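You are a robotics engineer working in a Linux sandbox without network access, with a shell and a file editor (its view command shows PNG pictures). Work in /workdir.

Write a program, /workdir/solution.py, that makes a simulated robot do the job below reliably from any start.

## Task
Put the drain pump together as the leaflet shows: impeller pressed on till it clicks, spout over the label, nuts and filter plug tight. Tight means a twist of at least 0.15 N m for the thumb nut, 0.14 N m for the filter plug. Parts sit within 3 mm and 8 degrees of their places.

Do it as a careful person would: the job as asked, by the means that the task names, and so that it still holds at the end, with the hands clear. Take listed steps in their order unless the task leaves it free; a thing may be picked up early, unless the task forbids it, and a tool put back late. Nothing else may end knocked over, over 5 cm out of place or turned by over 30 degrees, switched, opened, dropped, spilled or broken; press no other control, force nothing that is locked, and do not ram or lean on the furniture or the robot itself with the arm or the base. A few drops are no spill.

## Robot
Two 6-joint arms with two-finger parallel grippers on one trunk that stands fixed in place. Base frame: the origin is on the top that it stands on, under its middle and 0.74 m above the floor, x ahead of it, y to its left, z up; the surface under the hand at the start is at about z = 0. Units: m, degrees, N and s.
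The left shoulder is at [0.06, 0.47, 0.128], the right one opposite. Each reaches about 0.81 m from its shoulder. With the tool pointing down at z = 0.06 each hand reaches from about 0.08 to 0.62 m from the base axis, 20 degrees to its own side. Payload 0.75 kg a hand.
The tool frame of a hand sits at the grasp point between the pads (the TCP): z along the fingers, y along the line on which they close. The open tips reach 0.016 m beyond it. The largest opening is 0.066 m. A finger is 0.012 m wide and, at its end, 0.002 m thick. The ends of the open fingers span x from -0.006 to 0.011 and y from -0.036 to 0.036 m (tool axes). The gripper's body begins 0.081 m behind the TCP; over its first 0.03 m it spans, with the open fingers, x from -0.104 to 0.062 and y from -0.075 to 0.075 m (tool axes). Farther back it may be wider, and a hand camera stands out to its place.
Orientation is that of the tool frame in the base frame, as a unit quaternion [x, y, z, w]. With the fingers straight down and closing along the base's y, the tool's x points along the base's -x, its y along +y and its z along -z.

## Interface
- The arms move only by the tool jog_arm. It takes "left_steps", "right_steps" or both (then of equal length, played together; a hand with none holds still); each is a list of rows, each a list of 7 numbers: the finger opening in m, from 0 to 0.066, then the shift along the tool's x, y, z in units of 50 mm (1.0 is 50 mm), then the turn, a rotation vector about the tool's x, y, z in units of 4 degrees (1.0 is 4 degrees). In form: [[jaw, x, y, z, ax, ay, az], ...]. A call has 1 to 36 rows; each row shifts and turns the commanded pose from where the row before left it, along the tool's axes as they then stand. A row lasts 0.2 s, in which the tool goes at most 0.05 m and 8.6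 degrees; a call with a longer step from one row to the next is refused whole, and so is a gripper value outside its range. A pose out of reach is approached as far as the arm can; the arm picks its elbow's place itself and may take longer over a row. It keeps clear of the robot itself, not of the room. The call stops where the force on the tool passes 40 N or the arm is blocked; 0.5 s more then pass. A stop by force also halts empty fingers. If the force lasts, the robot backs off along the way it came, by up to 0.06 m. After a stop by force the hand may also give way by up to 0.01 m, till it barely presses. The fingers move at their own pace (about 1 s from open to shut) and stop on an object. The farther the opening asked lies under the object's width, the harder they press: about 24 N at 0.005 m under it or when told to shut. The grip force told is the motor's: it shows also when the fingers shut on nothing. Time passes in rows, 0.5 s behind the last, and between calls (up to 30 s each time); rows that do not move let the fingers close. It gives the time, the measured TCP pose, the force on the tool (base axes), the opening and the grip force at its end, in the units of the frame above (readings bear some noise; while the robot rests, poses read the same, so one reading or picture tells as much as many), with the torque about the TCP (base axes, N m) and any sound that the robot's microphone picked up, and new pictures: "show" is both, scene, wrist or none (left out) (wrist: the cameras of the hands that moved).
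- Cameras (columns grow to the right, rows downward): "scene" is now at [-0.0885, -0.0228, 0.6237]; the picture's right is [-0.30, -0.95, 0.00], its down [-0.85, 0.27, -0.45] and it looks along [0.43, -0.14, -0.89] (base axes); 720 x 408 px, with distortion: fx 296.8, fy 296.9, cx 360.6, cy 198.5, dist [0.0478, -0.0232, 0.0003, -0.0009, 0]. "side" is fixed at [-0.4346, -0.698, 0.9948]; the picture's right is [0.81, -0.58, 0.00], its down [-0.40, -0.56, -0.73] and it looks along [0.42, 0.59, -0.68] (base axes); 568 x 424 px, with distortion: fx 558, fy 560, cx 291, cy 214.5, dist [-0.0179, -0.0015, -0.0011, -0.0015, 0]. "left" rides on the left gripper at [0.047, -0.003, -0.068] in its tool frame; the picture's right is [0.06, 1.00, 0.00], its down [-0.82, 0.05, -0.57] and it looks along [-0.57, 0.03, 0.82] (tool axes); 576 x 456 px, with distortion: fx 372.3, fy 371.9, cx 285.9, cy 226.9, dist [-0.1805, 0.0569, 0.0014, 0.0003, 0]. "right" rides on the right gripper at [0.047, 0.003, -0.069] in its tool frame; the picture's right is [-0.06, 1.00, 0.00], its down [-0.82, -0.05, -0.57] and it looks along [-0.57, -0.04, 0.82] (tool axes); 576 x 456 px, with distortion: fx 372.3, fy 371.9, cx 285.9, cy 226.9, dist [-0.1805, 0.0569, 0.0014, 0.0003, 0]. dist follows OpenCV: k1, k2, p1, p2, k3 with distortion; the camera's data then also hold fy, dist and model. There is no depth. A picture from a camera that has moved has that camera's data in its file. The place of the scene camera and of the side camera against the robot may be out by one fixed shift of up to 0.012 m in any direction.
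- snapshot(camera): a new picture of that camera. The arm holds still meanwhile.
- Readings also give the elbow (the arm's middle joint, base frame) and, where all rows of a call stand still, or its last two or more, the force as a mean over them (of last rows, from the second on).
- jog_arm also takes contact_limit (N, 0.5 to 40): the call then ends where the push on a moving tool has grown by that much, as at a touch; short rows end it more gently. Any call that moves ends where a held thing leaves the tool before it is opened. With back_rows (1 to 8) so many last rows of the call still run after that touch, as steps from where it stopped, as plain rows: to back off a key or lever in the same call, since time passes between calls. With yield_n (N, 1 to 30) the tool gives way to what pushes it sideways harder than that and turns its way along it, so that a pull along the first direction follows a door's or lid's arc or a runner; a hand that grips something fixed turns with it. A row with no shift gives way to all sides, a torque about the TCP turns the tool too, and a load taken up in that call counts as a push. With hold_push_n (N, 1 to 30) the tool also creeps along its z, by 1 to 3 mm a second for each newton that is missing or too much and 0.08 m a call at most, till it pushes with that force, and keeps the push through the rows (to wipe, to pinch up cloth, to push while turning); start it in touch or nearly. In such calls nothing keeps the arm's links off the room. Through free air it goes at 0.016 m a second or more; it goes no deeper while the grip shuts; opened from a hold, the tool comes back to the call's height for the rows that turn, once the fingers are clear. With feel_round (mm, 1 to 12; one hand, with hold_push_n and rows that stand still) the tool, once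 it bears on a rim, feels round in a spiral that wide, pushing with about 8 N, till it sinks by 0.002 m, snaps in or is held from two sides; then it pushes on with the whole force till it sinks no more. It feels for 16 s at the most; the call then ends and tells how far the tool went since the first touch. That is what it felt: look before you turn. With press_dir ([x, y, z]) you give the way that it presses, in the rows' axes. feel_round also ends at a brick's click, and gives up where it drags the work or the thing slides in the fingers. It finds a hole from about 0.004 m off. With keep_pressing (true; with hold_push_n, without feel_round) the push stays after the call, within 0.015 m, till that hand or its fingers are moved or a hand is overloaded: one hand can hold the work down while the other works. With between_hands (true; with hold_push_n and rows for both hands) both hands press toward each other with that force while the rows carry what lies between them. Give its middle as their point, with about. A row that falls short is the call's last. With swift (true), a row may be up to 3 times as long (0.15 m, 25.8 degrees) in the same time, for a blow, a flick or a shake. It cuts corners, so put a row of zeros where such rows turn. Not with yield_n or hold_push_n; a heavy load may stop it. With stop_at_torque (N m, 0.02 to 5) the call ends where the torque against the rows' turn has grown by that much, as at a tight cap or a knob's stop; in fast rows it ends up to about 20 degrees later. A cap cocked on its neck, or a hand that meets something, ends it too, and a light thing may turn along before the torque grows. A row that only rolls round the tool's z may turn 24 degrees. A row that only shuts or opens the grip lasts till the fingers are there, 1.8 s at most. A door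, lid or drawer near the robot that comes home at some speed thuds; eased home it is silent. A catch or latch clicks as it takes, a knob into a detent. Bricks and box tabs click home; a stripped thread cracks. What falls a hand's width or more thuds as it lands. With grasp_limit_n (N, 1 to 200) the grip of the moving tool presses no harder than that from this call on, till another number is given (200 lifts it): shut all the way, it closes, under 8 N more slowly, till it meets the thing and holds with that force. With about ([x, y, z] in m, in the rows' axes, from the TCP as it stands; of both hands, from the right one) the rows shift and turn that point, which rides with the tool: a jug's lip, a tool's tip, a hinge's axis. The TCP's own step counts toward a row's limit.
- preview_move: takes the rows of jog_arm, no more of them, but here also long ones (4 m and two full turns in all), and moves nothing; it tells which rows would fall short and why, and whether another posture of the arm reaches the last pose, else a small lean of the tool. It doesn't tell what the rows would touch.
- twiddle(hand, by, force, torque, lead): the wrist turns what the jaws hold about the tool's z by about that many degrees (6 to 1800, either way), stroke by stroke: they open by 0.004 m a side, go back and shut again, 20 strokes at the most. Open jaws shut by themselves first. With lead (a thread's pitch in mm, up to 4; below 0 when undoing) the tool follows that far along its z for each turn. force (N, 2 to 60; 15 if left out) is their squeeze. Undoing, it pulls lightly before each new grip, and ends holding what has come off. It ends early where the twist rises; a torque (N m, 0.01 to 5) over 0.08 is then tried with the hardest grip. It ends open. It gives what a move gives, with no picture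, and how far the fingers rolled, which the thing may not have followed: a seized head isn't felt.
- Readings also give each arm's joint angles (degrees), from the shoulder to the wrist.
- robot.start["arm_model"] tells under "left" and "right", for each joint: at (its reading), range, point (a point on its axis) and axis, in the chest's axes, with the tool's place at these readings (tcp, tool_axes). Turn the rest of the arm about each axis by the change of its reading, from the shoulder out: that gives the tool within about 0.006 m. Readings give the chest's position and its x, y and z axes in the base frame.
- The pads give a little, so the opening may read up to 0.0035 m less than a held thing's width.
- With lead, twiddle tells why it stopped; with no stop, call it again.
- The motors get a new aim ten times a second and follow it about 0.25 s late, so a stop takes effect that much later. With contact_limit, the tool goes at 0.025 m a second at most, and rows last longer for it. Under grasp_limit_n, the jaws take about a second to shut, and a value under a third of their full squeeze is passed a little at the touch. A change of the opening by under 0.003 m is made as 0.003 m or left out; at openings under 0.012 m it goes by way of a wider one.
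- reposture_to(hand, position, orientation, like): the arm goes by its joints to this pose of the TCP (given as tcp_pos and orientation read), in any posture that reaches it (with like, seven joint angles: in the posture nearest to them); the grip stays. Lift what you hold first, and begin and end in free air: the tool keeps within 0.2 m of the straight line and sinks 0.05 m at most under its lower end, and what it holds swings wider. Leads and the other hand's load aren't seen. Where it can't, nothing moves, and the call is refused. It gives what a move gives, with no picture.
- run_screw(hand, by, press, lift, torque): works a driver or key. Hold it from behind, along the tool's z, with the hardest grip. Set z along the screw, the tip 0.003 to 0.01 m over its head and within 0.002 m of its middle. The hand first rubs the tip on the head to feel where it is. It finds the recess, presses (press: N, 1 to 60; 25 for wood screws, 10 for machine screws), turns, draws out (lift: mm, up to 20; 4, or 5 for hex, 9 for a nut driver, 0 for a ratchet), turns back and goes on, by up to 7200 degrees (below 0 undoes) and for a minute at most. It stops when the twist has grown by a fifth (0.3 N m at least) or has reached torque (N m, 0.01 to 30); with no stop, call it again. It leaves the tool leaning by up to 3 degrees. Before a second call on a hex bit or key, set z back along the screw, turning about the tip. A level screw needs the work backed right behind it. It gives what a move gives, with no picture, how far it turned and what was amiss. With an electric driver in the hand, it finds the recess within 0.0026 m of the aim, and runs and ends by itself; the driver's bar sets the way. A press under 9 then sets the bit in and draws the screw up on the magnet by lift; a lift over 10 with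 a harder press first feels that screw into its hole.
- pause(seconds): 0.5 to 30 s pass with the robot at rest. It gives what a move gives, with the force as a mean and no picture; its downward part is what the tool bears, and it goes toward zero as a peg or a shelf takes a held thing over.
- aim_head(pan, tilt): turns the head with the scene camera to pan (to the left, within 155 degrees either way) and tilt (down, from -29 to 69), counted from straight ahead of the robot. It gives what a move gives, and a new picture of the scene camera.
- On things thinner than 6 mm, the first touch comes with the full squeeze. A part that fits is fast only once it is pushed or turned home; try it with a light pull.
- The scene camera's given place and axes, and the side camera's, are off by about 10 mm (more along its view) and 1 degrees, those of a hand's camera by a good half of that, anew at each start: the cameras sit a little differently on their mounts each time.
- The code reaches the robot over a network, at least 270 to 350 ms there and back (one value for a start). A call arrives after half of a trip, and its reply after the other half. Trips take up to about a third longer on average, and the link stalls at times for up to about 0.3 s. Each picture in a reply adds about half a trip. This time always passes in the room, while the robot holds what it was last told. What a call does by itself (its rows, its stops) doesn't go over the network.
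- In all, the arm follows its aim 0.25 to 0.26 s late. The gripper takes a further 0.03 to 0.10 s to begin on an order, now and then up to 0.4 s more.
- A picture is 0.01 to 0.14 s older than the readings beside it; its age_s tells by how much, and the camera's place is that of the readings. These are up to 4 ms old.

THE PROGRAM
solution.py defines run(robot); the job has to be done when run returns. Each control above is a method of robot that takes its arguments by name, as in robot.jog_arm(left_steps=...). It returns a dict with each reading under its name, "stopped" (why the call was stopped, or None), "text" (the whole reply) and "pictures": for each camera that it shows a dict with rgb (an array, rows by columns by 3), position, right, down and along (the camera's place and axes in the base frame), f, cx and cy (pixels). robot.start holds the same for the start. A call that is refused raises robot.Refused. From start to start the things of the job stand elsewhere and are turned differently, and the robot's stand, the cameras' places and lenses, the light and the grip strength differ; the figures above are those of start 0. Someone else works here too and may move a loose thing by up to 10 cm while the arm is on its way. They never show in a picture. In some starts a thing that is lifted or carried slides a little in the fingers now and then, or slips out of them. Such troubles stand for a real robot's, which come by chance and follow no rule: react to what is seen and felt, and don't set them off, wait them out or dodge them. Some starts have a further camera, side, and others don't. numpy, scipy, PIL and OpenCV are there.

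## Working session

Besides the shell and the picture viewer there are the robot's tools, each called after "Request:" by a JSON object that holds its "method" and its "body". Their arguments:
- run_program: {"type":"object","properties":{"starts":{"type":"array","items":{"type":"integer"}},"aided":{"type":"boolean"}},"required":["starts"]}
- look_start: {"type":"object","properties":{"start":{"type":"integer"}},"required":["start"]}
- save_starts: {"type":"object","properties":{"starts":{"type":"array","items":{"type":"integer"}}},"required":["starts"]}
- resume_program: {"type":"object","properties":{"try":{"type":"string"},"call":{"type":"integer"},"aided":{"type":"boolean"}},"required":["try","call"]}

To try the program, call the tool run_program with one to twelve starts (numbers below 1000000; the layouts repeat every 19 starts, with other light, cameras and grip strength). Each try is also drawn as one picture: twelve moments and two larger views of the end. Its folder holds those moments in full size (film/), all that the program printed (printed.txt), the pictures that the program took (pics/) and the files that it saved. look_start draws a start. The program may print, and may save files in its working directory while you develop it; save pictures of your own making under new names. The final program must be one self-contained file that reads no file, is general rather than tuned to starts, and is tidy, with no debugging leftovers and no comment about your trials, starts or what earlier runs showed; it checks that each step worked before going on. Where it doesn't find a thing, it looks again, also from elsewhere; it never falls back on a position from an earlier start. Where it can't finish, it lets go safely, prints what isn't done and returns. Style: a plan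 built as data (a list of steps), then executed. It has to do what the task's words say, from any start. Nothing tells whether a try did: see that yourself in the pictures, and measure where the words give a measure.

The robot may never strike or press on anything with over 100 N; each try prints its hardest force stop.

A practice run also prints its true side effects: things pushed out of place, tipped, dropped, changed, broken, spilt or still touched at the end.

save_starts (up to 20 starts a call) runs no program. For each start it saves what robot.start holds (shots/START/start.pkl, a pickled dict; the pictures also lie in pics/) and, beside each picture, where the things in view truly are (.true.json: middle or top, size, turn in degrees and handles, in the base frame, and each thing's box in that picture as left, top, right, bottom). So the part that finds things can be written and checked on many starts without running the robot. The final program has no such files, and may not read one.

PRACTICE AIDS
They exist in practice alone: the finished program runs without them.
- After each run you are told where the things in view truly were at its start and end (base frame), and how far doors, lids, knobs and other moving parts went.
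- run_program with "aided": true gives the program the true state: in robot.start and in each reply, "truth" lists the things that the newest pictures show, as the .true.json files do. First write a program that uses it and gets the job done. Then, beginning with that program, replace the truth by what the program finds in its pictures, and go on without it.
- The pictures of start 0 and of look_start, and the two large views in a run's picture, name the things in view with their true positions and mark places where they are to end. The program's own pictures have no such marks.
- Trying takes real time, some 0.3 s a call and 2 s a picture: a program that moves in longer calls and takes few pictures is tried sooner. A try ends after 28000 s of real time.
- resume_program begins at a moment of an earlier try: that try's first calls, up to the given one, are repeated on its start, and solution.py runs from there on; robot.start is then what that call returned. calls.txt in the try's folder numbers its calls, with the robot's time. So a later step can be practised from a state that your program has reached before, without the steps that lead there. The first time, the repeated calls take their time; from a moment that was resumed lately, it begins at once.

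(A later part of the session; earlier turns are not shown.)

View /workdir/pics/m_scene.png

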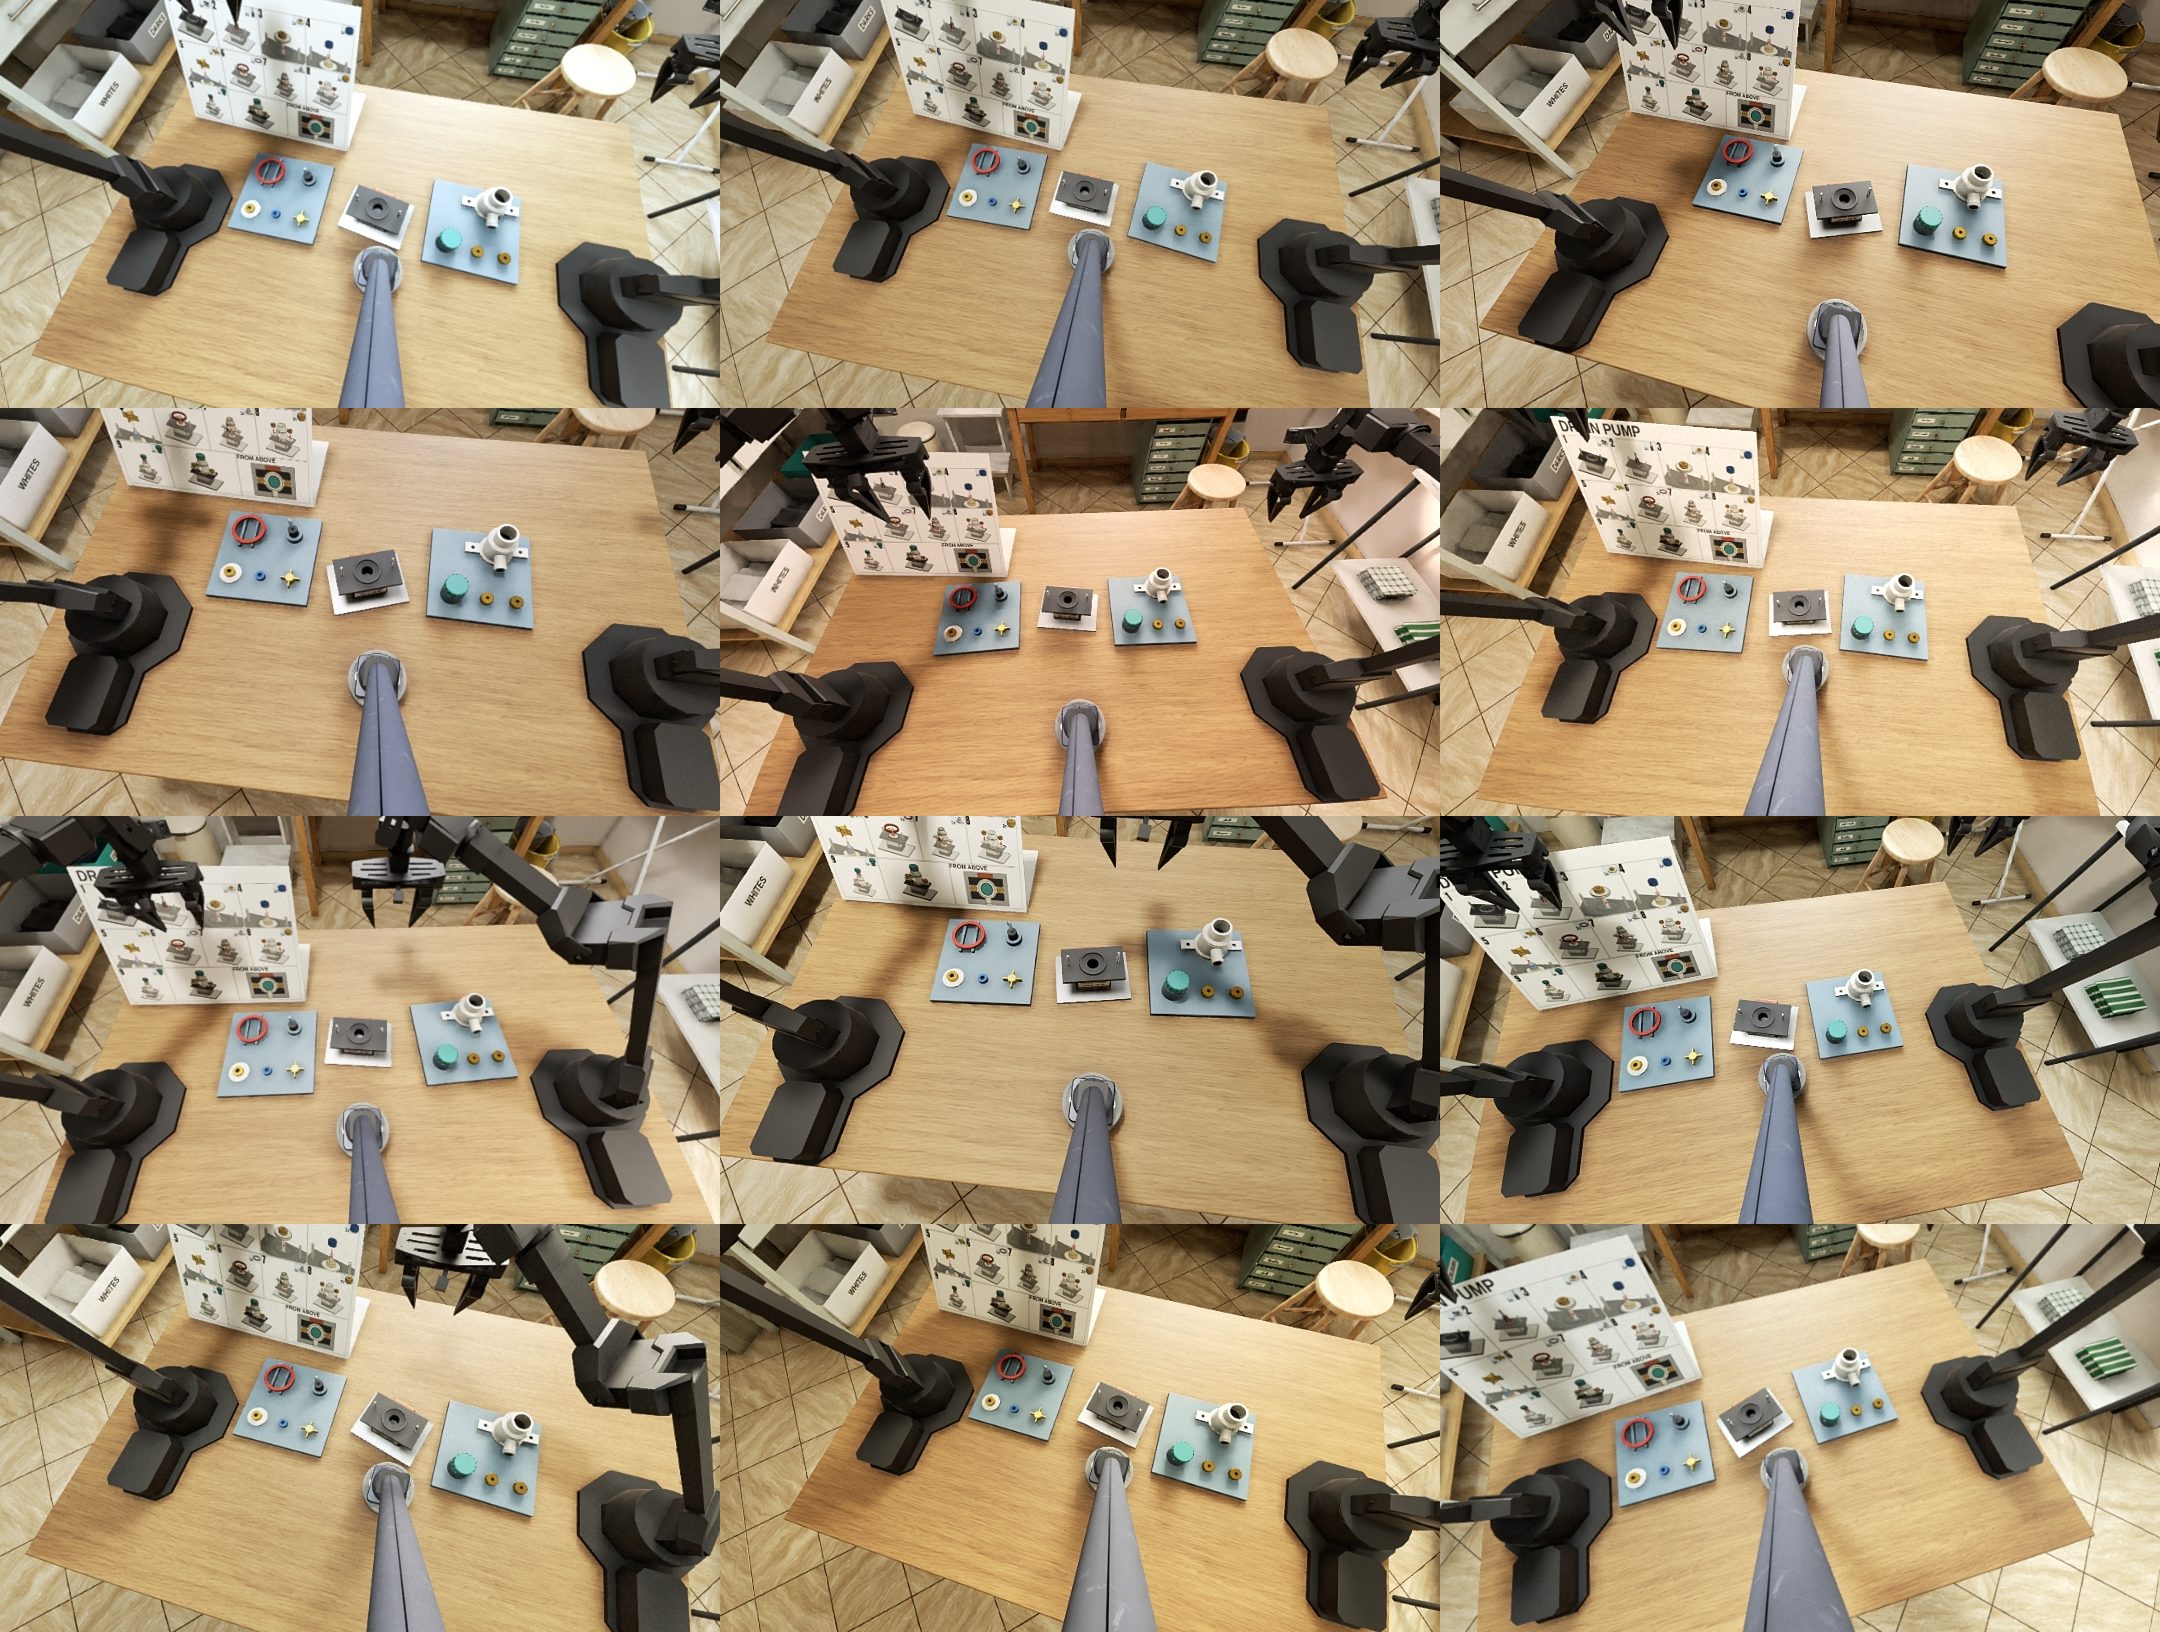

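```bash
cd /workdir; python3 -c "
import json,pickle,glob
for s in range(19):
    th={}
    for f in glob.glob(f'shots/{s}/pics/*.true.json'):
        for t in json.load(open(f))['things']:
            th[t['name']]=t
    d=pickle.load(open(f'shots/{s}/start.pkl','rb'))
    print(s,d['left_tcp_pos'],d['right_tcp_pos'],*[(n[:9],th[n]['centre'][:2],th[n]['yaw']) for n in ['pump motor','rotor board','housing board','pump leaflet']], len(d['pictures']))
"
```

```text
0 [0.3438, 0.2386, 0.2504] [0.3528, -0.0346, 0.2254] ('pump moto', [0.19, -0.032], -101.0) ('rotor boa', [0.18, 0.2], -90.0) ('housing b', [0.18, -0.24], -90.0) ('pump leaf', [0.403, 0.309], -89.0) 4
1 [0.2804, 0.3109, 0.3359] [0.3954, -0.4693, 0.2042] ('pump moto', [0.127, 0.025], -101.0) ('rotor boa', [0.13, 0.25], -90.0) ('housing b', [0.142, -0.191], -92.0) ('pump leaf', [0.387, 0.336], -93.0) 4
2 [0.3152, 0.3304, 0.3402] [0.3951, -0.4696, 0.2038] ('pump moto', [0.13, 0.036], -94.0) ('rotor boa', [0.13, 0.25], -90.0) ('housing b', [0.143, -0.189], -97.0) ('pump leaf', [0.367, 0.316], -96.0) 4
3 [0.2983, 0.357, 0.3231] [0.3956, -0.47, 0.2042] ('pump moto', [0.241, 0.032], -70.0) ('rotor boa', [0.28, 0.25], -90.0) ('housing b', [0.292, -0.19], -90.0) ('pump leaf', [0.496, 0.403], -90.0) 4
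4 [0.3162, 0.447, 0.2749] [0.3953, -0.4705, 0.2045] ('pump moto', [0.194, 0.039], -72.0) ('rotor boa', [0.23, 0.25], -90.0) ('housing b', [0.235, -0.184], -91.0) ('pump leaf', [0.464, 0.383], -91.0) 4
5 [0.3137, 0.2781, 0.3084] [0.3949, -0.4694, 0.2041] ('pump moto', [0.284, 0.02], -97.0) ('rotor boa', [0.277, 0.246], -87.0) ('housing b', [0.28, -0.19], -90.0) ('pump leaf', [0.508, 0.398], -93.0) 4
6 [0.2886, 0.3947, 0.3429] [0.3958, -0.4701, 0.2041] ('pump moto', [0.138, 0.023], -83.0) ('rotor boa', [0.13, 0.25], -90.0) ('housing b', [0.148, -0.18], -93.0) ('pump leaf', [0.364, 0.336], -93.0) 4
7 [0.3535, 0.3312, 0.2283] [0.3495, -0.0614, 0.2263] ('pump moto', [0.193, 0.0], -96.0) ('rotor boa', [0.18, 0.2], -90.0) ('housing b', [0.195, -0.235], -86.0) ('pump leaf', [0.407, 0.34], -90.0) 4
8 [0.393, 0.3899, 0.2879] [0.3522, -0.0407, 0.2257] ('pump moto', [0.258, 0.023], -80.0) ('rotor boa', [0.275, 0.244], -87.0) ('housing b', [0.292, -0.19], -86.0) ('pump leaf', [0.5, 0.397], -89.0) 4
9 [0.3209, 0.3631, 0.255] [0.3956, -0.47, 0.2038] ('pump moto', [0.134, 0.025], -106.0) ('rotor boa', [0.13, 0.25], -90.0) ('housing b', [0.13, -0.19], -90.0) ('pump leaf', [0.365, 0.345], -86.0) 4
10 [0.3955, 0.4107, 0.2495] [0.2908, 0.0017, 0.2252] ('pump moto', [0.134, 0.02], -107.0) ('rotor boa', [0.13, 0.25], -90.0) ('housing b', [0.13, -0.187], -92.0) ('pump leaf', [0.381, 0.369], -92.0) 4
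11 [0.2843, 0.3078, 0.3376] [0.3955, -0.47, 0.204] ('pump moto', [0.14, 0.019], -100.0) ('rotor boa', [0.13, 0.25], -90.0) ('housing b', [0.13, -0.19], -90.0) ('pump leaf', [0.395, 0.349], -90.0) 4
12 [0.3293, 0.425, 0.3134] [0.395, -0.47, 0.2044] ('pump moto', [0.14, 0.038], -71.0) ('rotor boa', [0.13, 0.25], -90.0) ('housing b', [0.148, -0.184], -88.0) ('pump leaf', [0.366, 0.359], -84.0) 4
13 [0.2817, 0.3801, 0.281] [0.3957, -0.4696, 0.2045] ('pump moto', [0.137, 0.047], -80.0) ('rotor boa', [0.13, 0.25], -90.0) ('housing b', [0.13, -0.19], -90.0) ('pump leaf', [0.386, 0.355], -91.0) 4
14 [0.2854, 0.3441, 0.2927] [0.3952, -0.4693, 0.2043] ('pump moto', [0.123, 0.048], -92.0) ('rotor boa', [0.13, 0.25], -90.0) ('housing b', [0.143, -0.197], -95.0) ('pump leaf', [0.36, 0.323], -89.0) 4
15 [0.2827, 0.3094, 0.3564] [0.3948, -0.4701, 0.2039] ('pump moto', [0.14, 0.045], -79.0) ('rotor boa', [0.13, 0.25], -90.0) ('housing b', [0.135, -0.183], -93.0) ('pump leaf', [0.357, 0.338], -86.0) 4
16 [0.3913, 0.3824, 0.2615] [0.2892, -0.0153, 0.2253] ('pump moto', [0.195, -0.018], -83.0) ('rotor boa', [0.17, 0.191], -92.0) ('housing b', [0.18, -0.24], -90.0) ('pump leaf', [0.391, 0.33], -88.0) 4
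17 [0.314, 0.2776, 0.3323] [0.2892, -0.0261, 0.2492] ('pump moto', [0.226, 0.037], -102.0) ('rotor boa', [0.28, 0.25], -90.0) ('housing b', [0.284, -0.182], -92.0) ('pump leaf', [0.504, 0.401], -89.0) 4
18 [0.3017, 0.3939, 0.2844] [0.3955, -0.4696, 0.2044] ('pump moto', [0.142, 0.051], -89.0) ('rotor boa', [0.126, 0.25], -93.0) ('housing b', [0.146, -0.185], -100.0) ('pump leaf', [0.348, 0.345], -89.0) 4
```

```bash
cd /workdir; cat > solution.py <<'EOF'
import numpy as np, pickle
from scipy.spatial.transform import Rotation as Rot
DOWN = np.array([[-1,0,0],[0,1,0],[0,0,-1.]])
def Rz(d): return Rot.from_euler('z',d,degrees=True).as_matrix()
def Ry(d): return Rot.from_euler('y',d,degrees=True).as_matrix()
class X:
    def __init__(s,robot):
        s.r=robot; s.last=robot.start; s.log=[]
    def pose(s,h):
        return np.array(s.last[h+'_tcp_pos']), Rot.from_quat(s.last[h+'_orientation']).as_matrix()
    def rows(s,p0,R0,p,R,jaw,step=0.03,ang=7):
        rv=Rot.from_matrix(R0.T@R).as_rotvec(degrees=True)
        n=int(max(1,np.ceil(np.linalg.norm(p-p0)/step),np.ceil(np.linalg.norm(rv)/ang)))
        out=[];Rc=R0
        for i in range(n):
            out.append([jaw,*(Rc.T@(p-p0)/n/0.05),*(rv/n/4)])
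            Rc=Rc@Rot.from_rotvec(rv/n,degrees=True).as_matrix()
        return [[float(v) for v in r] for r in out]
    def go(s,h,p,R,jaw=0.066,show='wrist',**k):
        p=np.array(p,float)
        p0,R0=s.pose(h)
        rows=s.rows(p0,R0,p,R,jaw)
        s.last=s.r.jog_arm(**{h+'_steps':rows},show=show,**k)
        p1,R1=s.pose(h)
        print(h,'to',p.round(4),'err mm',((p1-p)*1000).round(1),'rot',Rot.from_matrix(R1@R.T).as_rotvec(degrees=True).round(2),'F',s.last[h+'_contact_force'],s.last['stopped'],s.last[h+'_joint angles'])
        s.log.append(s.last)
def run(robot):
    x=X(robot)
    print(robot.start.keys())
    x.go('left',[0.2,0.3,0.25],DOWN,show='none')
    print(x.last['text'])
    x.go('left',[0.25,0.42,0.2],Ry(-25)@DOWN,show='both')
    x.go('left',[0.25,0.31,0.2],Ry(-25)@DOWN)
    x.go('left',[0.25,0.2,0.2],Ry(-25)@DOWN)
    x.go('left',[0.27,0.2,0.14],Ry(-25)@DOWN)
    x.go('left',[0.27,0.31,0.14],Ry(-25)@DOWN)
    x.go('left',[0.27,0.42,0.14],Ry(-25)@DOWN)
    x.go('left',[0.18,0.2,0.15],DOWN)
    x.go('left',[0.19,0.15,0.10],DOWN)
    x.go('left',[0.20,0.245,0.06],DOWN)
    x.go('left',[0.11,0.26,0.05],DOWN)
    x.go('left',[0.11,0.20,0.05],DOWN)
    x.go('left',[0.11,0.14,0.05],DOWN)
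    x.go('left',[0.11,0.14,0.15],DOWN)
    x.go('right',[0.2,-0.25,0.2],DOWN)
    x.go('left',[0.17,-0.032,0.125],DOWN)
    x.go('left',[0.19,-0.032,0.11],DOWN)
    x.go('right',[0.19,-0.27,0.11],DOWN)
    x.go('right',[0.11,-0.185,0.085],DOWN)
    x.go('right',[0.11,-0.28,0.08],DOWN)
    x.go('right',[0.115,-0.28,0.05],DOWN)
    pickle.dump(x.log,open('log.pkl','wb'))
EOF
```

```text
(no output)
```

Request:
{"method": "run_program", "body": {"starts": [0], "aided": true}}

```text
start 0: the program ran to its end; ended at 39 s after 21 calls; force stops 0; side effects: none; picture: runs/002_start0/film.png
truly, at the start (base frame, m): pump motor middle [0.19, -0.032, 0.044], turned -101.0 degrees; rotor middle [0.23, 0.15, 0.041], turned -90.0 degrees; bearing plate middle [0.13, 0.26, 0.018], turned -90.0 degrees; shaft seal middle [0.13, 0.2, 0.016], turned -90.0 degrees; gasket ring middle [0.23, 0.245, 0.022], turned -90.0 degrees; pump housing middle [0.227, -0.27, 0.044], turned -90.0 degrees; impeller middle [0.13, 0.14, 0.018], turned -90.0 degrees; thumb nut middle [0.125, -0.25, 0.019], turned 0.0 degrees; thumb nut middle [0.125, -0.305, 0.019], turned 0.0 degrees; filter plug middle [0.13, -0.185, 0.036], turned 0.0 degrees; pump leaflet middle [0.403, 0.309, 0.133], turned -89.0 degrees; rotor board middle [0.18, 0.2, 0.012], turned -90.0 degrees; housing board middle [0.18, -0.24, 0.021], turned -90.0 degrees
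truly, at the end (base frame, m): pump motor middle [0.19, -0.032, 0.044], turned -101.0 degrees; rotor middle [0.23, 0.15, 0.041], turned -90.0 degrees; bearing plate middle [0.13, 0.26, 0.018], turned -90.0 degrees; shaft seal middle [0.13, 0.2, 0.016], turned -90.0 degrees; gasket ring middle [0.23, 0.245, 0.022], turned -90.0 degrees; pump housing middle [0.227, -0.27, 0.044], turned -90.0 degrees; impeller middle [0.13, 0.14, 0.018], turned -90.0 degrees; thumb nut middle [0.125, -0.25, 0.019], turned 0.0 degrees; thumb nut middle [0.125, -0.305, 0.019], turned 0.0 degrees; filter plug middle [0.13, -0.185, 0.036], turned 0.0 degrees; housing board middle [0.18, -0.24, 0.021], turned -90.0 degrees; rotor board middle [0.18, 0.2, 0.012], turned -90.0 degrees; pump leaflet middle [0.403, 0.309, 0.133], turned -89.0 degrees
9 -0.2 ] F [-0.5, 2.9, -1.8] None [68.9, -12.0, 0.0, 112.3, -24.8, 71.9, 74.8]
left to [0.27 0.2  0.14] err mm [-1.6 -4.2  6.8] rot [-0.17  0.04 -0.27] F [-1.5, -1.4, 2.8] None [65.5, -7.6, 0.0, 118.2, -25.8, 60.9, 76.2]
left to [0.27 0.31 0.14] err mm [ 4.1 -1.  -4.9] rot [0.92 0.4  0.09] F [1.2, -3.6, -0.1] None [51.4, -24.4, 0.0, 135.7, -23.9, 55.9, 62.7]
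left to [0.27 0.42 0.14] err mm [-2.7  3.2  1.3] rot [-0.36  0.29  0.04] F [4.1, -2.7, 2.0] None [20.2, -42.9, 0.0, 145.5, -9.8, 54.4, 24.3]
left to [0.18 0.2  0.15] err mm [ 1.2  0.  -0.3] rot [-0.34 -1.15  0.23] F [-1.3, 3.9, -1.3] None [66.4, -10.2, 0.0, 116.5, -0.9, 73.0, 66.8]
left to [0.19 0.15 0.1 ] err mm [-2.2  2.8  1.6] rot [0.34 0.46 0.  ] F [-1.2, 4.4, -0.6] None [67.9, 2.2, 0.0, 112.3, 0.4, 66.1, 67.7]
left to [0.2   0.245 0.06 ] err mm [-0.3 -5.2 -4.7] rot [ 0.92  0.92 -0.11] F [1.8, -2.7, -0.3] None [58.5, -5.3, 0.0, 131.5, 0.4, 55.0, 58.2]
left to [0.11 0.26 0.05] err mm [ 4.4  0.7 -1.3] rot [-0.46 -0.46  0.11] F [1.1, -4.1, -1.3] None [75.7, -15.4, 0.0, 143.4, -0.4, 51.5, 76.0]
left to [0.11 0.2  0.05] err mm [-1.9  3.8  2.7] rot [-0.92 -0.69 -0.34] F [-0.7, 3.3, -0.5] None [80.2, -6.1, 0.0, 133.1, -0.6, 52.0, 80.1]
left to [0.11 0.14 0.05] err mm [ 0.3  0.3 -0.6] rot [ 0.23 -0.11  0.  ] F [-0.7, 3.7, -0.5] None [81.4, 5.5, 0.0, 119.4, -0.1, 55.3, 81.4]
left to [0.11 0.14 0.15] err mm [ -0.5  -4.3 -10.2] rot [1.95 0.23 0.  ] F [0.6, -0.6, -2.1] None [81.6, -0.2, 0.0, 107.4, -0.1, 74.8, 81.6]
right to [ 0.2  -0.25  0.2 ] err mm [ 0.8  0.5 -0.1] rot [-0.11  0.11  0.11] F [1.8, 3.4, 1.4] None [57.4, -18.0, 0.0, 114.1, 0.1, 84.1, 57.3]
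left to [ 0.17  -0.032  0.125] err mm [-0.1  4.8 16.2] rot [-1.49 -0.11  0.34] F [-1.9, 7.4, -2.2] None [77.5, 30.7, 0.0, 62.1, 0.2, 85.7, 77.7]
left to [ 0.19  -0.032  0.11 ] err mm [ 0.3 -3.3 -2.4] rot [-0.11  0.23 -0.23] F [-2.5, 7.4, -1.3] None [75.4, 35.6, 0.0, 60.1, 0.3, 84.2, 75.1]
right to [ 0.19 -0.27  0.11] err mm [-0.8  1.8  4.9] rot [ 0.92 -0.46  0.11] F [1.2, 2.4, 1.6] None [57.3, -18.8, 0.0, 131.7, 0.1, 66.1, 57.1]
right to [ 0.11  -0.185  0.085] err mm [ 2.4 -6.2 -0.8] rot [-0.34 -0.46 -0.34] F [-0.5, -3.1, -0.3] None [79.7, -6.7, 0.0, 126.5, -0.6, 60.4, 80.3]
right to [ 0.11 -0.28  0.08] err mm [-2.3  6.9 -5.4] rot [-0.46  0.   -0.11] F [0.1, 3.2, 0.2] None [76.5, -21.2, 0.0, 142.3, -0.1, 59.3, 76.6]
right to [ 0.115 -0.28   0.05 ] err mm [1.  0.9 5.5] rot [ 1.26 -0.11  0.46] F [0.2, -0.2, 2.9] None [73.3, -20.4, 0.0, 146.1, 0.4, 53.2, 72.5]
```

```bash
cd /workdir; ls -R runs/002_start0 | head -100; head -50 runs/002_start0/printed.txt; cat runs/002_start0/calls.txt | cut -c1-200
```

```text
runs/002_start0:
calls.txt
film
film.png
log.pkl
pics
printed.txt
solution.py

runs/002_start0/film:
00_0s.png
01_4s.png
02_4s.png
03_9s.png
04_15s.png
05_15s.png
06_21s.png
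07_21s.png
08_29s.png
09_34s.png
10_34s.png
11_39s.png

runs/002_start0/pics:
000_left.json
000_left.png
000_right.json
000_right.png
000_scene.json
000_scene.png
000_side.json
000_side.png
002_left.json
002_left.png
002_scene.json
002_scene.png
003_left.json
003_left.png
004_left.json
004_left.png
005_left.json
005_left.png
007_left.json
007_left.png
008_left.json
008_left.png
009_left.json
009_left.png
011_left.json
011_left.png
012_left.json
012_left.png
013_left.json
013_left.png
015_left.json
015_left.png
016_left.json
016_left.png
017_left.json
017_left.png
018_right.json
018_right.png
020_left.json
020_left.png
021_left.json
021_left.png
022_right.json
022_right.png
024_right.json
024_right.png
025_right.json
025_right.png
026_right.json
026_right.png
dict_keys(['stopped', 'text', 't', 'left_tcp_pos', 'left_orientation', 'left_contact_force', 'left_wrist_torque', 'left_grip_width', 'left_gripper_force', 'left_joint angles', 'left_elbow', 'right_tcp_pos', 'right_orientation', 'right_contact_force', 'right_wrist_torque', 'right_grip_width', 'right_gripper_force', 'right_joint angles', 'right_elbow', 'chest position', 'chest axes', 'head pan, tilt', 'truth', 'pictures', 'arm_model'])
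left to [0.2  0.3  0.25] err mm [ 3.8 -1.5  0.5] rot [ 0.11 -0.23 -0.23] F [2.6, -2.6, 2.0] None [50.2, -25.5, 0.0, 110.5, -0.2, 94.9, 49.9]
t: 1.9
left_tcp_pos: [0.2038, 0.2985, 0.2505]
left_orientation: [0.002, 1.0, 0.001, 0.002]
left_contact_force: [2.6, -2.6, 2.0]
left_wrist_torque: [-0.15, -0.09, -0.03]
left_grip_width: 0.066
left_gripper_force: 0.2
left_joint angles: [50.2, -25.5, 0.0, 110.5, -0.2, 94.9, 49.9]
left_elbow: [0.012, 0.5279, 0.4238]
right_tcp_pos: [0.3528, -0.0346, 0.2254]
right_orientation: [-0.001, 1.0, -0.006, -0.004]
right_contact_force: [0.1, 0.1, 0.2]
right_wrist_torque: [-0.06, 0.03, -0.02]
right_grip_width: 0.066
right_gripper_force: 0.0
right_joint angles: [56.1, 47.8, 0.0, 14.5, 0.1, 118.6, 56.0]
right_elbow: [0.2059, -0.2521, 0.2851]
left joints allow a turn about the tool's z of: [220.0, -120.0]
chest position: [0.0002, -0.0001, 0.128]
chest axes: [[1.0, 0.0, 0.0], [0.0, 1.0, 0.0], [0.0, 0.0, 1.0]]
head pan, tilt: [-17.7, 63.3]
left to [0.25 0.42 0.2 ] err mm [-6.4 -0.9 -3.2] rot [-0.25  0.51  0.06] F [3.1, -1.7, 2.1] None [26.5, -49.0, 0.0, 137.4, -11.1, 69.7, 28.4]
left to [0.25 0.31 0.2 ] err mm [ 0.8  7.4 -0.7] rot [-0.43 -0.65  0.37] F [-1.1, 2.9, -2.5] None [55.6, -33.1, 0.0, 129.3, -22.2, 69.8, 61.2]
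left to [0.25 0.2  0.2 ] err mm [-0.2 -1.  -0.3] rot [ 0.16 -0.29 -0.2 ] F [-0.5, 2.9, -1.8] None [68.9, -12.0, 0.0, 112.3, -24.8, 71.9, 74.8]
left to [0.27 0.2  0.14] err mm [-1.6 -4.2  6.8] rot [-0.17  0.04 -0.27] F [-1.5, -1.4, 2.8] None [65.5, -7.6, 0.0, 118.2, -25.8, 60.9, 76.2]
left to [0.27 0.31 0.14] err mm [ 4.1 -1.  -4.9] rot [0.92 0.4  0.09] F [1.2, -3.6, -0.1] None [51.4, -24.4, 0.0, 135.7, -23.9, 55.9, 62.7]
left to [0.27 0.42 0.14] err mm [-2.7  3.2  1.3] rot [-0.36  0.29  0.04] F [4.1, -2.7, 2.0] None [20.2, -42.9, 0.0, 145.5, -9.8, 54.4, 24.3]
left to [0.18 0.2  0.15] err mm [ 1.2  0.  -0.3] rot [-0.34 -1.15  0.23] F [-1.3, 3.9, -1.3] None [66.4, -10.2, 0.0, 116.5, -0.9, 73.0, 66.8]
left to [0.19 0.15 0.1 ] err mm [-2.2  2.8  1.6] rot [0.34 0.46 0.  ] F [-1.2, 4.4, -0.6] None [67.9, 2.2, 0.0, 112.3, 0.4, 66.1, 67.7]
left to [0.2   0.245 0.06 ] err mm [-0.3 -5.2 -4.7] rot [ 0.92  0.92 -0.11] F [1.8, -2.7, -0.3] None [58.5, -5.3, 0.0, 131.5, 0.4, 55.0, 58.2]
left to [0.11 0.26 0.05] err mm [ 4.4  0.7 -1.3] rot [-0.46 -0.46  0.11] F [1.1, -4.1, -1.3] None [75.7, -15.4, 0.0, 143.4, -0.4, 51.5, 76.0]
left to [0.11 0.2  0.05] err mm [-1.9  3.8  2.7] rot [-0.92 -0.69 -0.34] F [-0.7, 3.3, -0.5] None [80.2, -6.1, 0.0, 133.1, -0.6, 52.0, 80.1]
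left to [0.11 0.14 0.05] err mm [ 0.3  0.3 -0.6] rot [ 0.23 -0.11  0.  ] F [-0.7, 3.7, -0.5] None [81.4, 5.5, 0.0, 119.4, -0.1, 55.3, 81.4]
left to [0.11 0.14 0.15] err mm [ -0.5  -4.3 -10.2] rot [1.95 0.23 0.  ] F [0.6, -0.6, -2.1] None [81.6, -0.2, 0.0, 107.4, -0.1, 74.8, 81.6]
right to [ 0.2  -0.25  0.2 ] err mm [ 0.8  0.5 -0.1] rot [-0.11  0.11  0.11] F [1.8, 3.4, 1.4] None [57.4, -18.0, 0.0, 114.1, 0.1, 84.1, 57.3]
left to [ 0.17  -0.032  0.125] err mm [-0.1  4.8 16.2] rot [-1.49 -0.11  0.34] F [-1.9, 7.4, -2.2] None [77.5, 30.7, 0.0, 62.1, 0.2, 85.7, 77.7]
left to [ 0.19  -0.032  0.11 ] err mm [ 0.3 -3.3 -2.4] rot [-0.11  0.23 -0.23] F [-2.5, 7.4, -1.3] None [75.4, 35.6, 0.0, 60.1, 0.3, 84.2, 75.1]
right to [ 0.19 -0.27  0.11] err mm [-0.8  1.8  4.9] rot [ 0.92 -0.46  0.11] F [1.2, 2.4, 1.6] None [57.3, -18.8, 0.0, 131.7, 0.1, 66.1, 57.1]
right to [ 0.11  -0.185  0.085] err mm [ 2.4 -6.2 -0.8] rot [-0.34 -0.46 -0.34] F [-0.5, -3.1, -0.3] None [79.7, -6.7, 0.0, 126.5, -0.6, 60.4, 80.3]
right to [ 0.11 -0.28  0.08] err mm [-2.3  6.9 -5.4] rot [-0.46  0.   -0.11] F [0.1, 3.2, 0.2] None [76.5, -21.2, 0.0, 142.3, -0.1, 59.3, 76.6]
right to [ 0.115 -0.28   0.05 ] err mm [1.  0.9 5.5] rot [ 1.26 -0.11  0.46] F [0.2, -0.2, 2.9] None [73.3, -20.4, 0.0, 146.1, 0.4, 53.2, 72.5]
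1 1.9 s jog_arm
2 3.8 s jog_arm
3 5.7 s jog_arm
4 7.5 s jog_arm
5 9.2 s jog_arm
6 11.0 s jog_arm
7 12.8 s jog_arm
8 15.4 s jog_arm
9 16.9 s jog_arm
10 18.8 s jog_arm
11 20.6 s jog_arm
12 22.1 s jog_arm
13 23.7 s jog_arm
14 25.6 s jog_arm
15 28.5 s jog_arm
16 30.7 s jog_arm
17 32.4 s jog_arm
18 34.2 s jog_arm
19 36.0 s jog_arm
20 37.6 s jog_arm
21 38.8 s jog_arm
```

View /workdir/runs/002_start0/film.png

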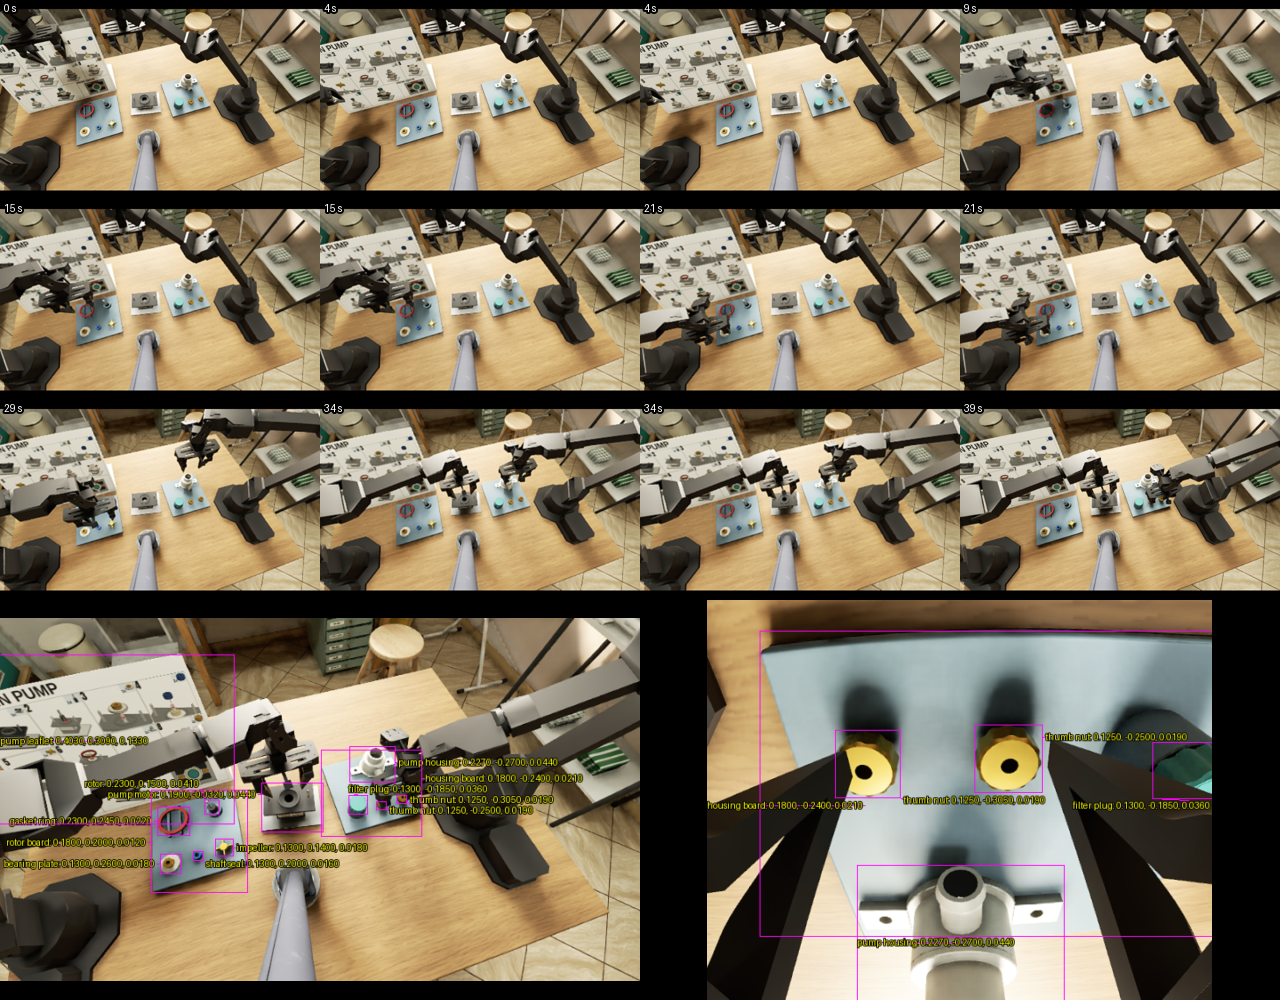

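```bash
cd /workdir; cat > mont.py <<'EOF'
import sys
from PIL import Image, ImageDraw
def mont(files,out,cols=3,scale=1.0,rot=False,crop=None):
    ims=[]
    for f in files:
        m=Image.open(f).convert('RGB')
        if crop: m=m.crop(crop)
        if rot: m=m.rotate(180)
        if scale!=1: m=m.resize((int(m.width*scale),int(m.height*scale)),Image.BICUBIC)
        ImageDraw.Draw(m).text((3,3),f.split('/')[-1],fill=(255,0,255))
        ims.append(m)
    w=max(m.width for m in ims);h=max(m.height for m in ims)
    W=Image.new('RGB',(w*cols,h*((len(ims)+cols-1)//cols)))
    for i,m in enumerate(ims): W.paste(m,(w*(i%cols),h*(i//cols)))
    W.save(out)
if __name__=='__main__':
    import argparse
    a=argparse.ArgumentParser();a.add_argument('files',nargs='+');a.add_argument('-o',default='pics/m.png');a.add_argument('-c',type=int,default=3);a.add_argument('-s',type=float,default=1);a.add_argument('-r',action='store_true');a.add_argument('--crop',type=int,nargs=4)
    a=a.parse_args();mont(a.files,a.o,a.c,a.s,a.r,a.crop)
EOF
cd runs/002_start0/pics; python3 ../../../mont.py 002_left.png 003_left.png 004_left.png 008_left.png 007_left.png 005_left.png -r -o /workdir/pics/m.png
```

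```text
(no output)
```

View /workdir/pics/m.png

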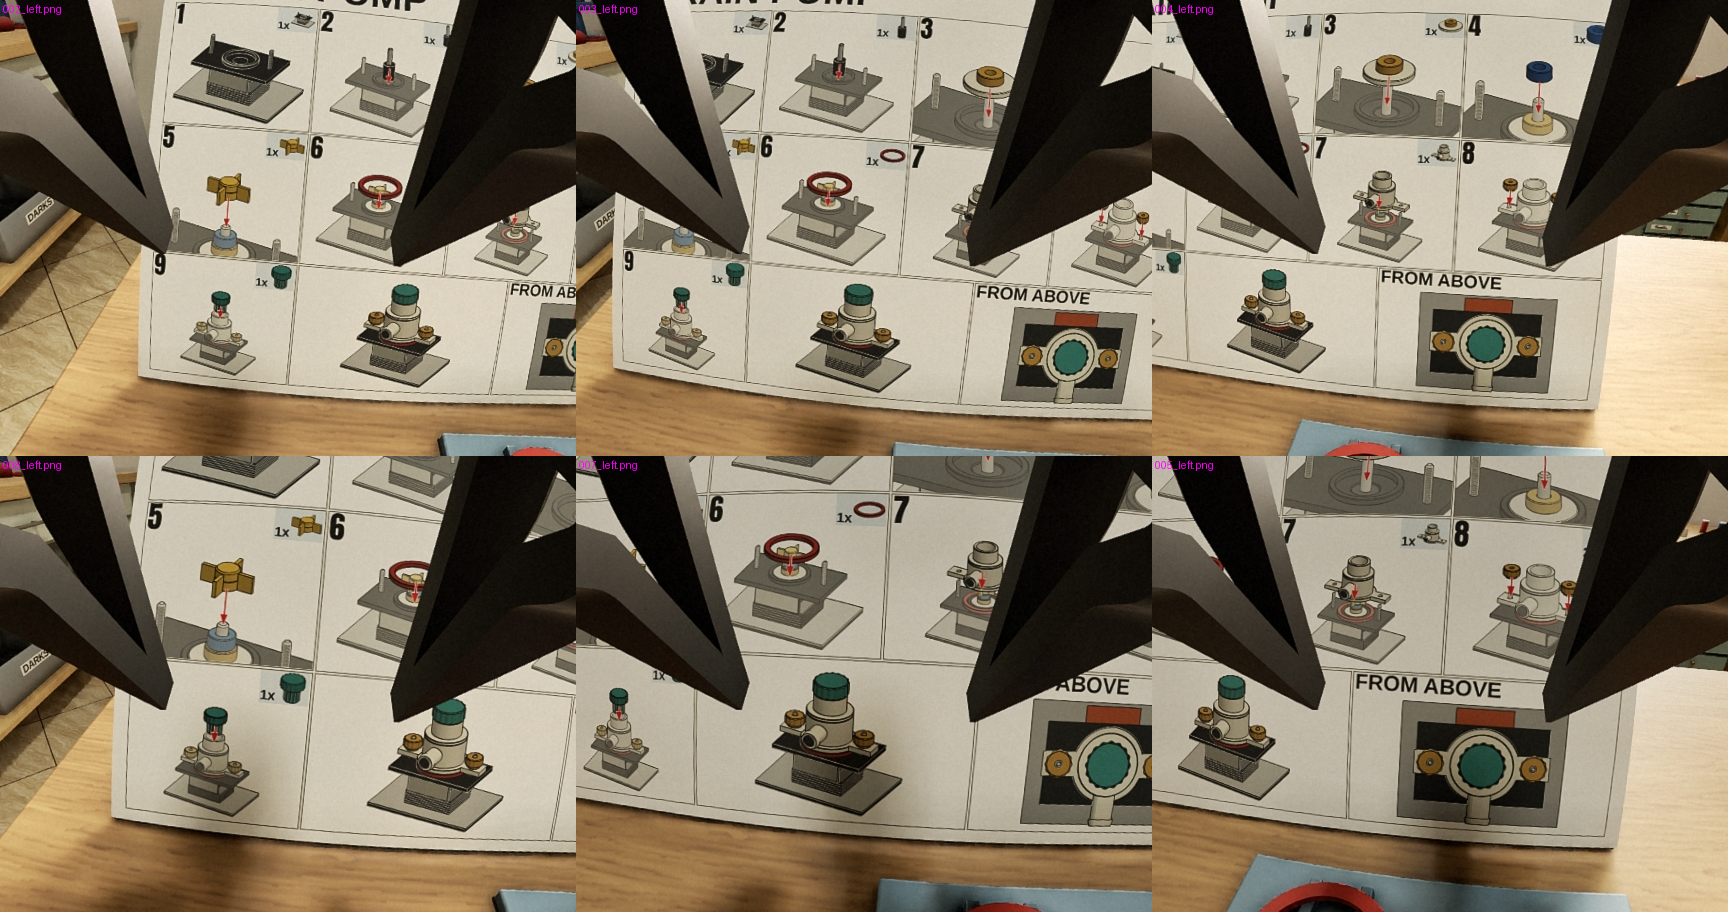

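```bash
cd /workdir/runs/002_start0/pics; python3 ../../../mont.py 009_left.png 011_left.png 012_left.png 013_left.png 015_left.png 016_left.png -r -o /workdir/pics/m.png;  python3 ../../../mont.py 020_left.png 021_left.png 018_right.png 022_right.png 024_right.png 026_right.png -r -o /workdir/pics/m2.png
```

```text
(no output)
```

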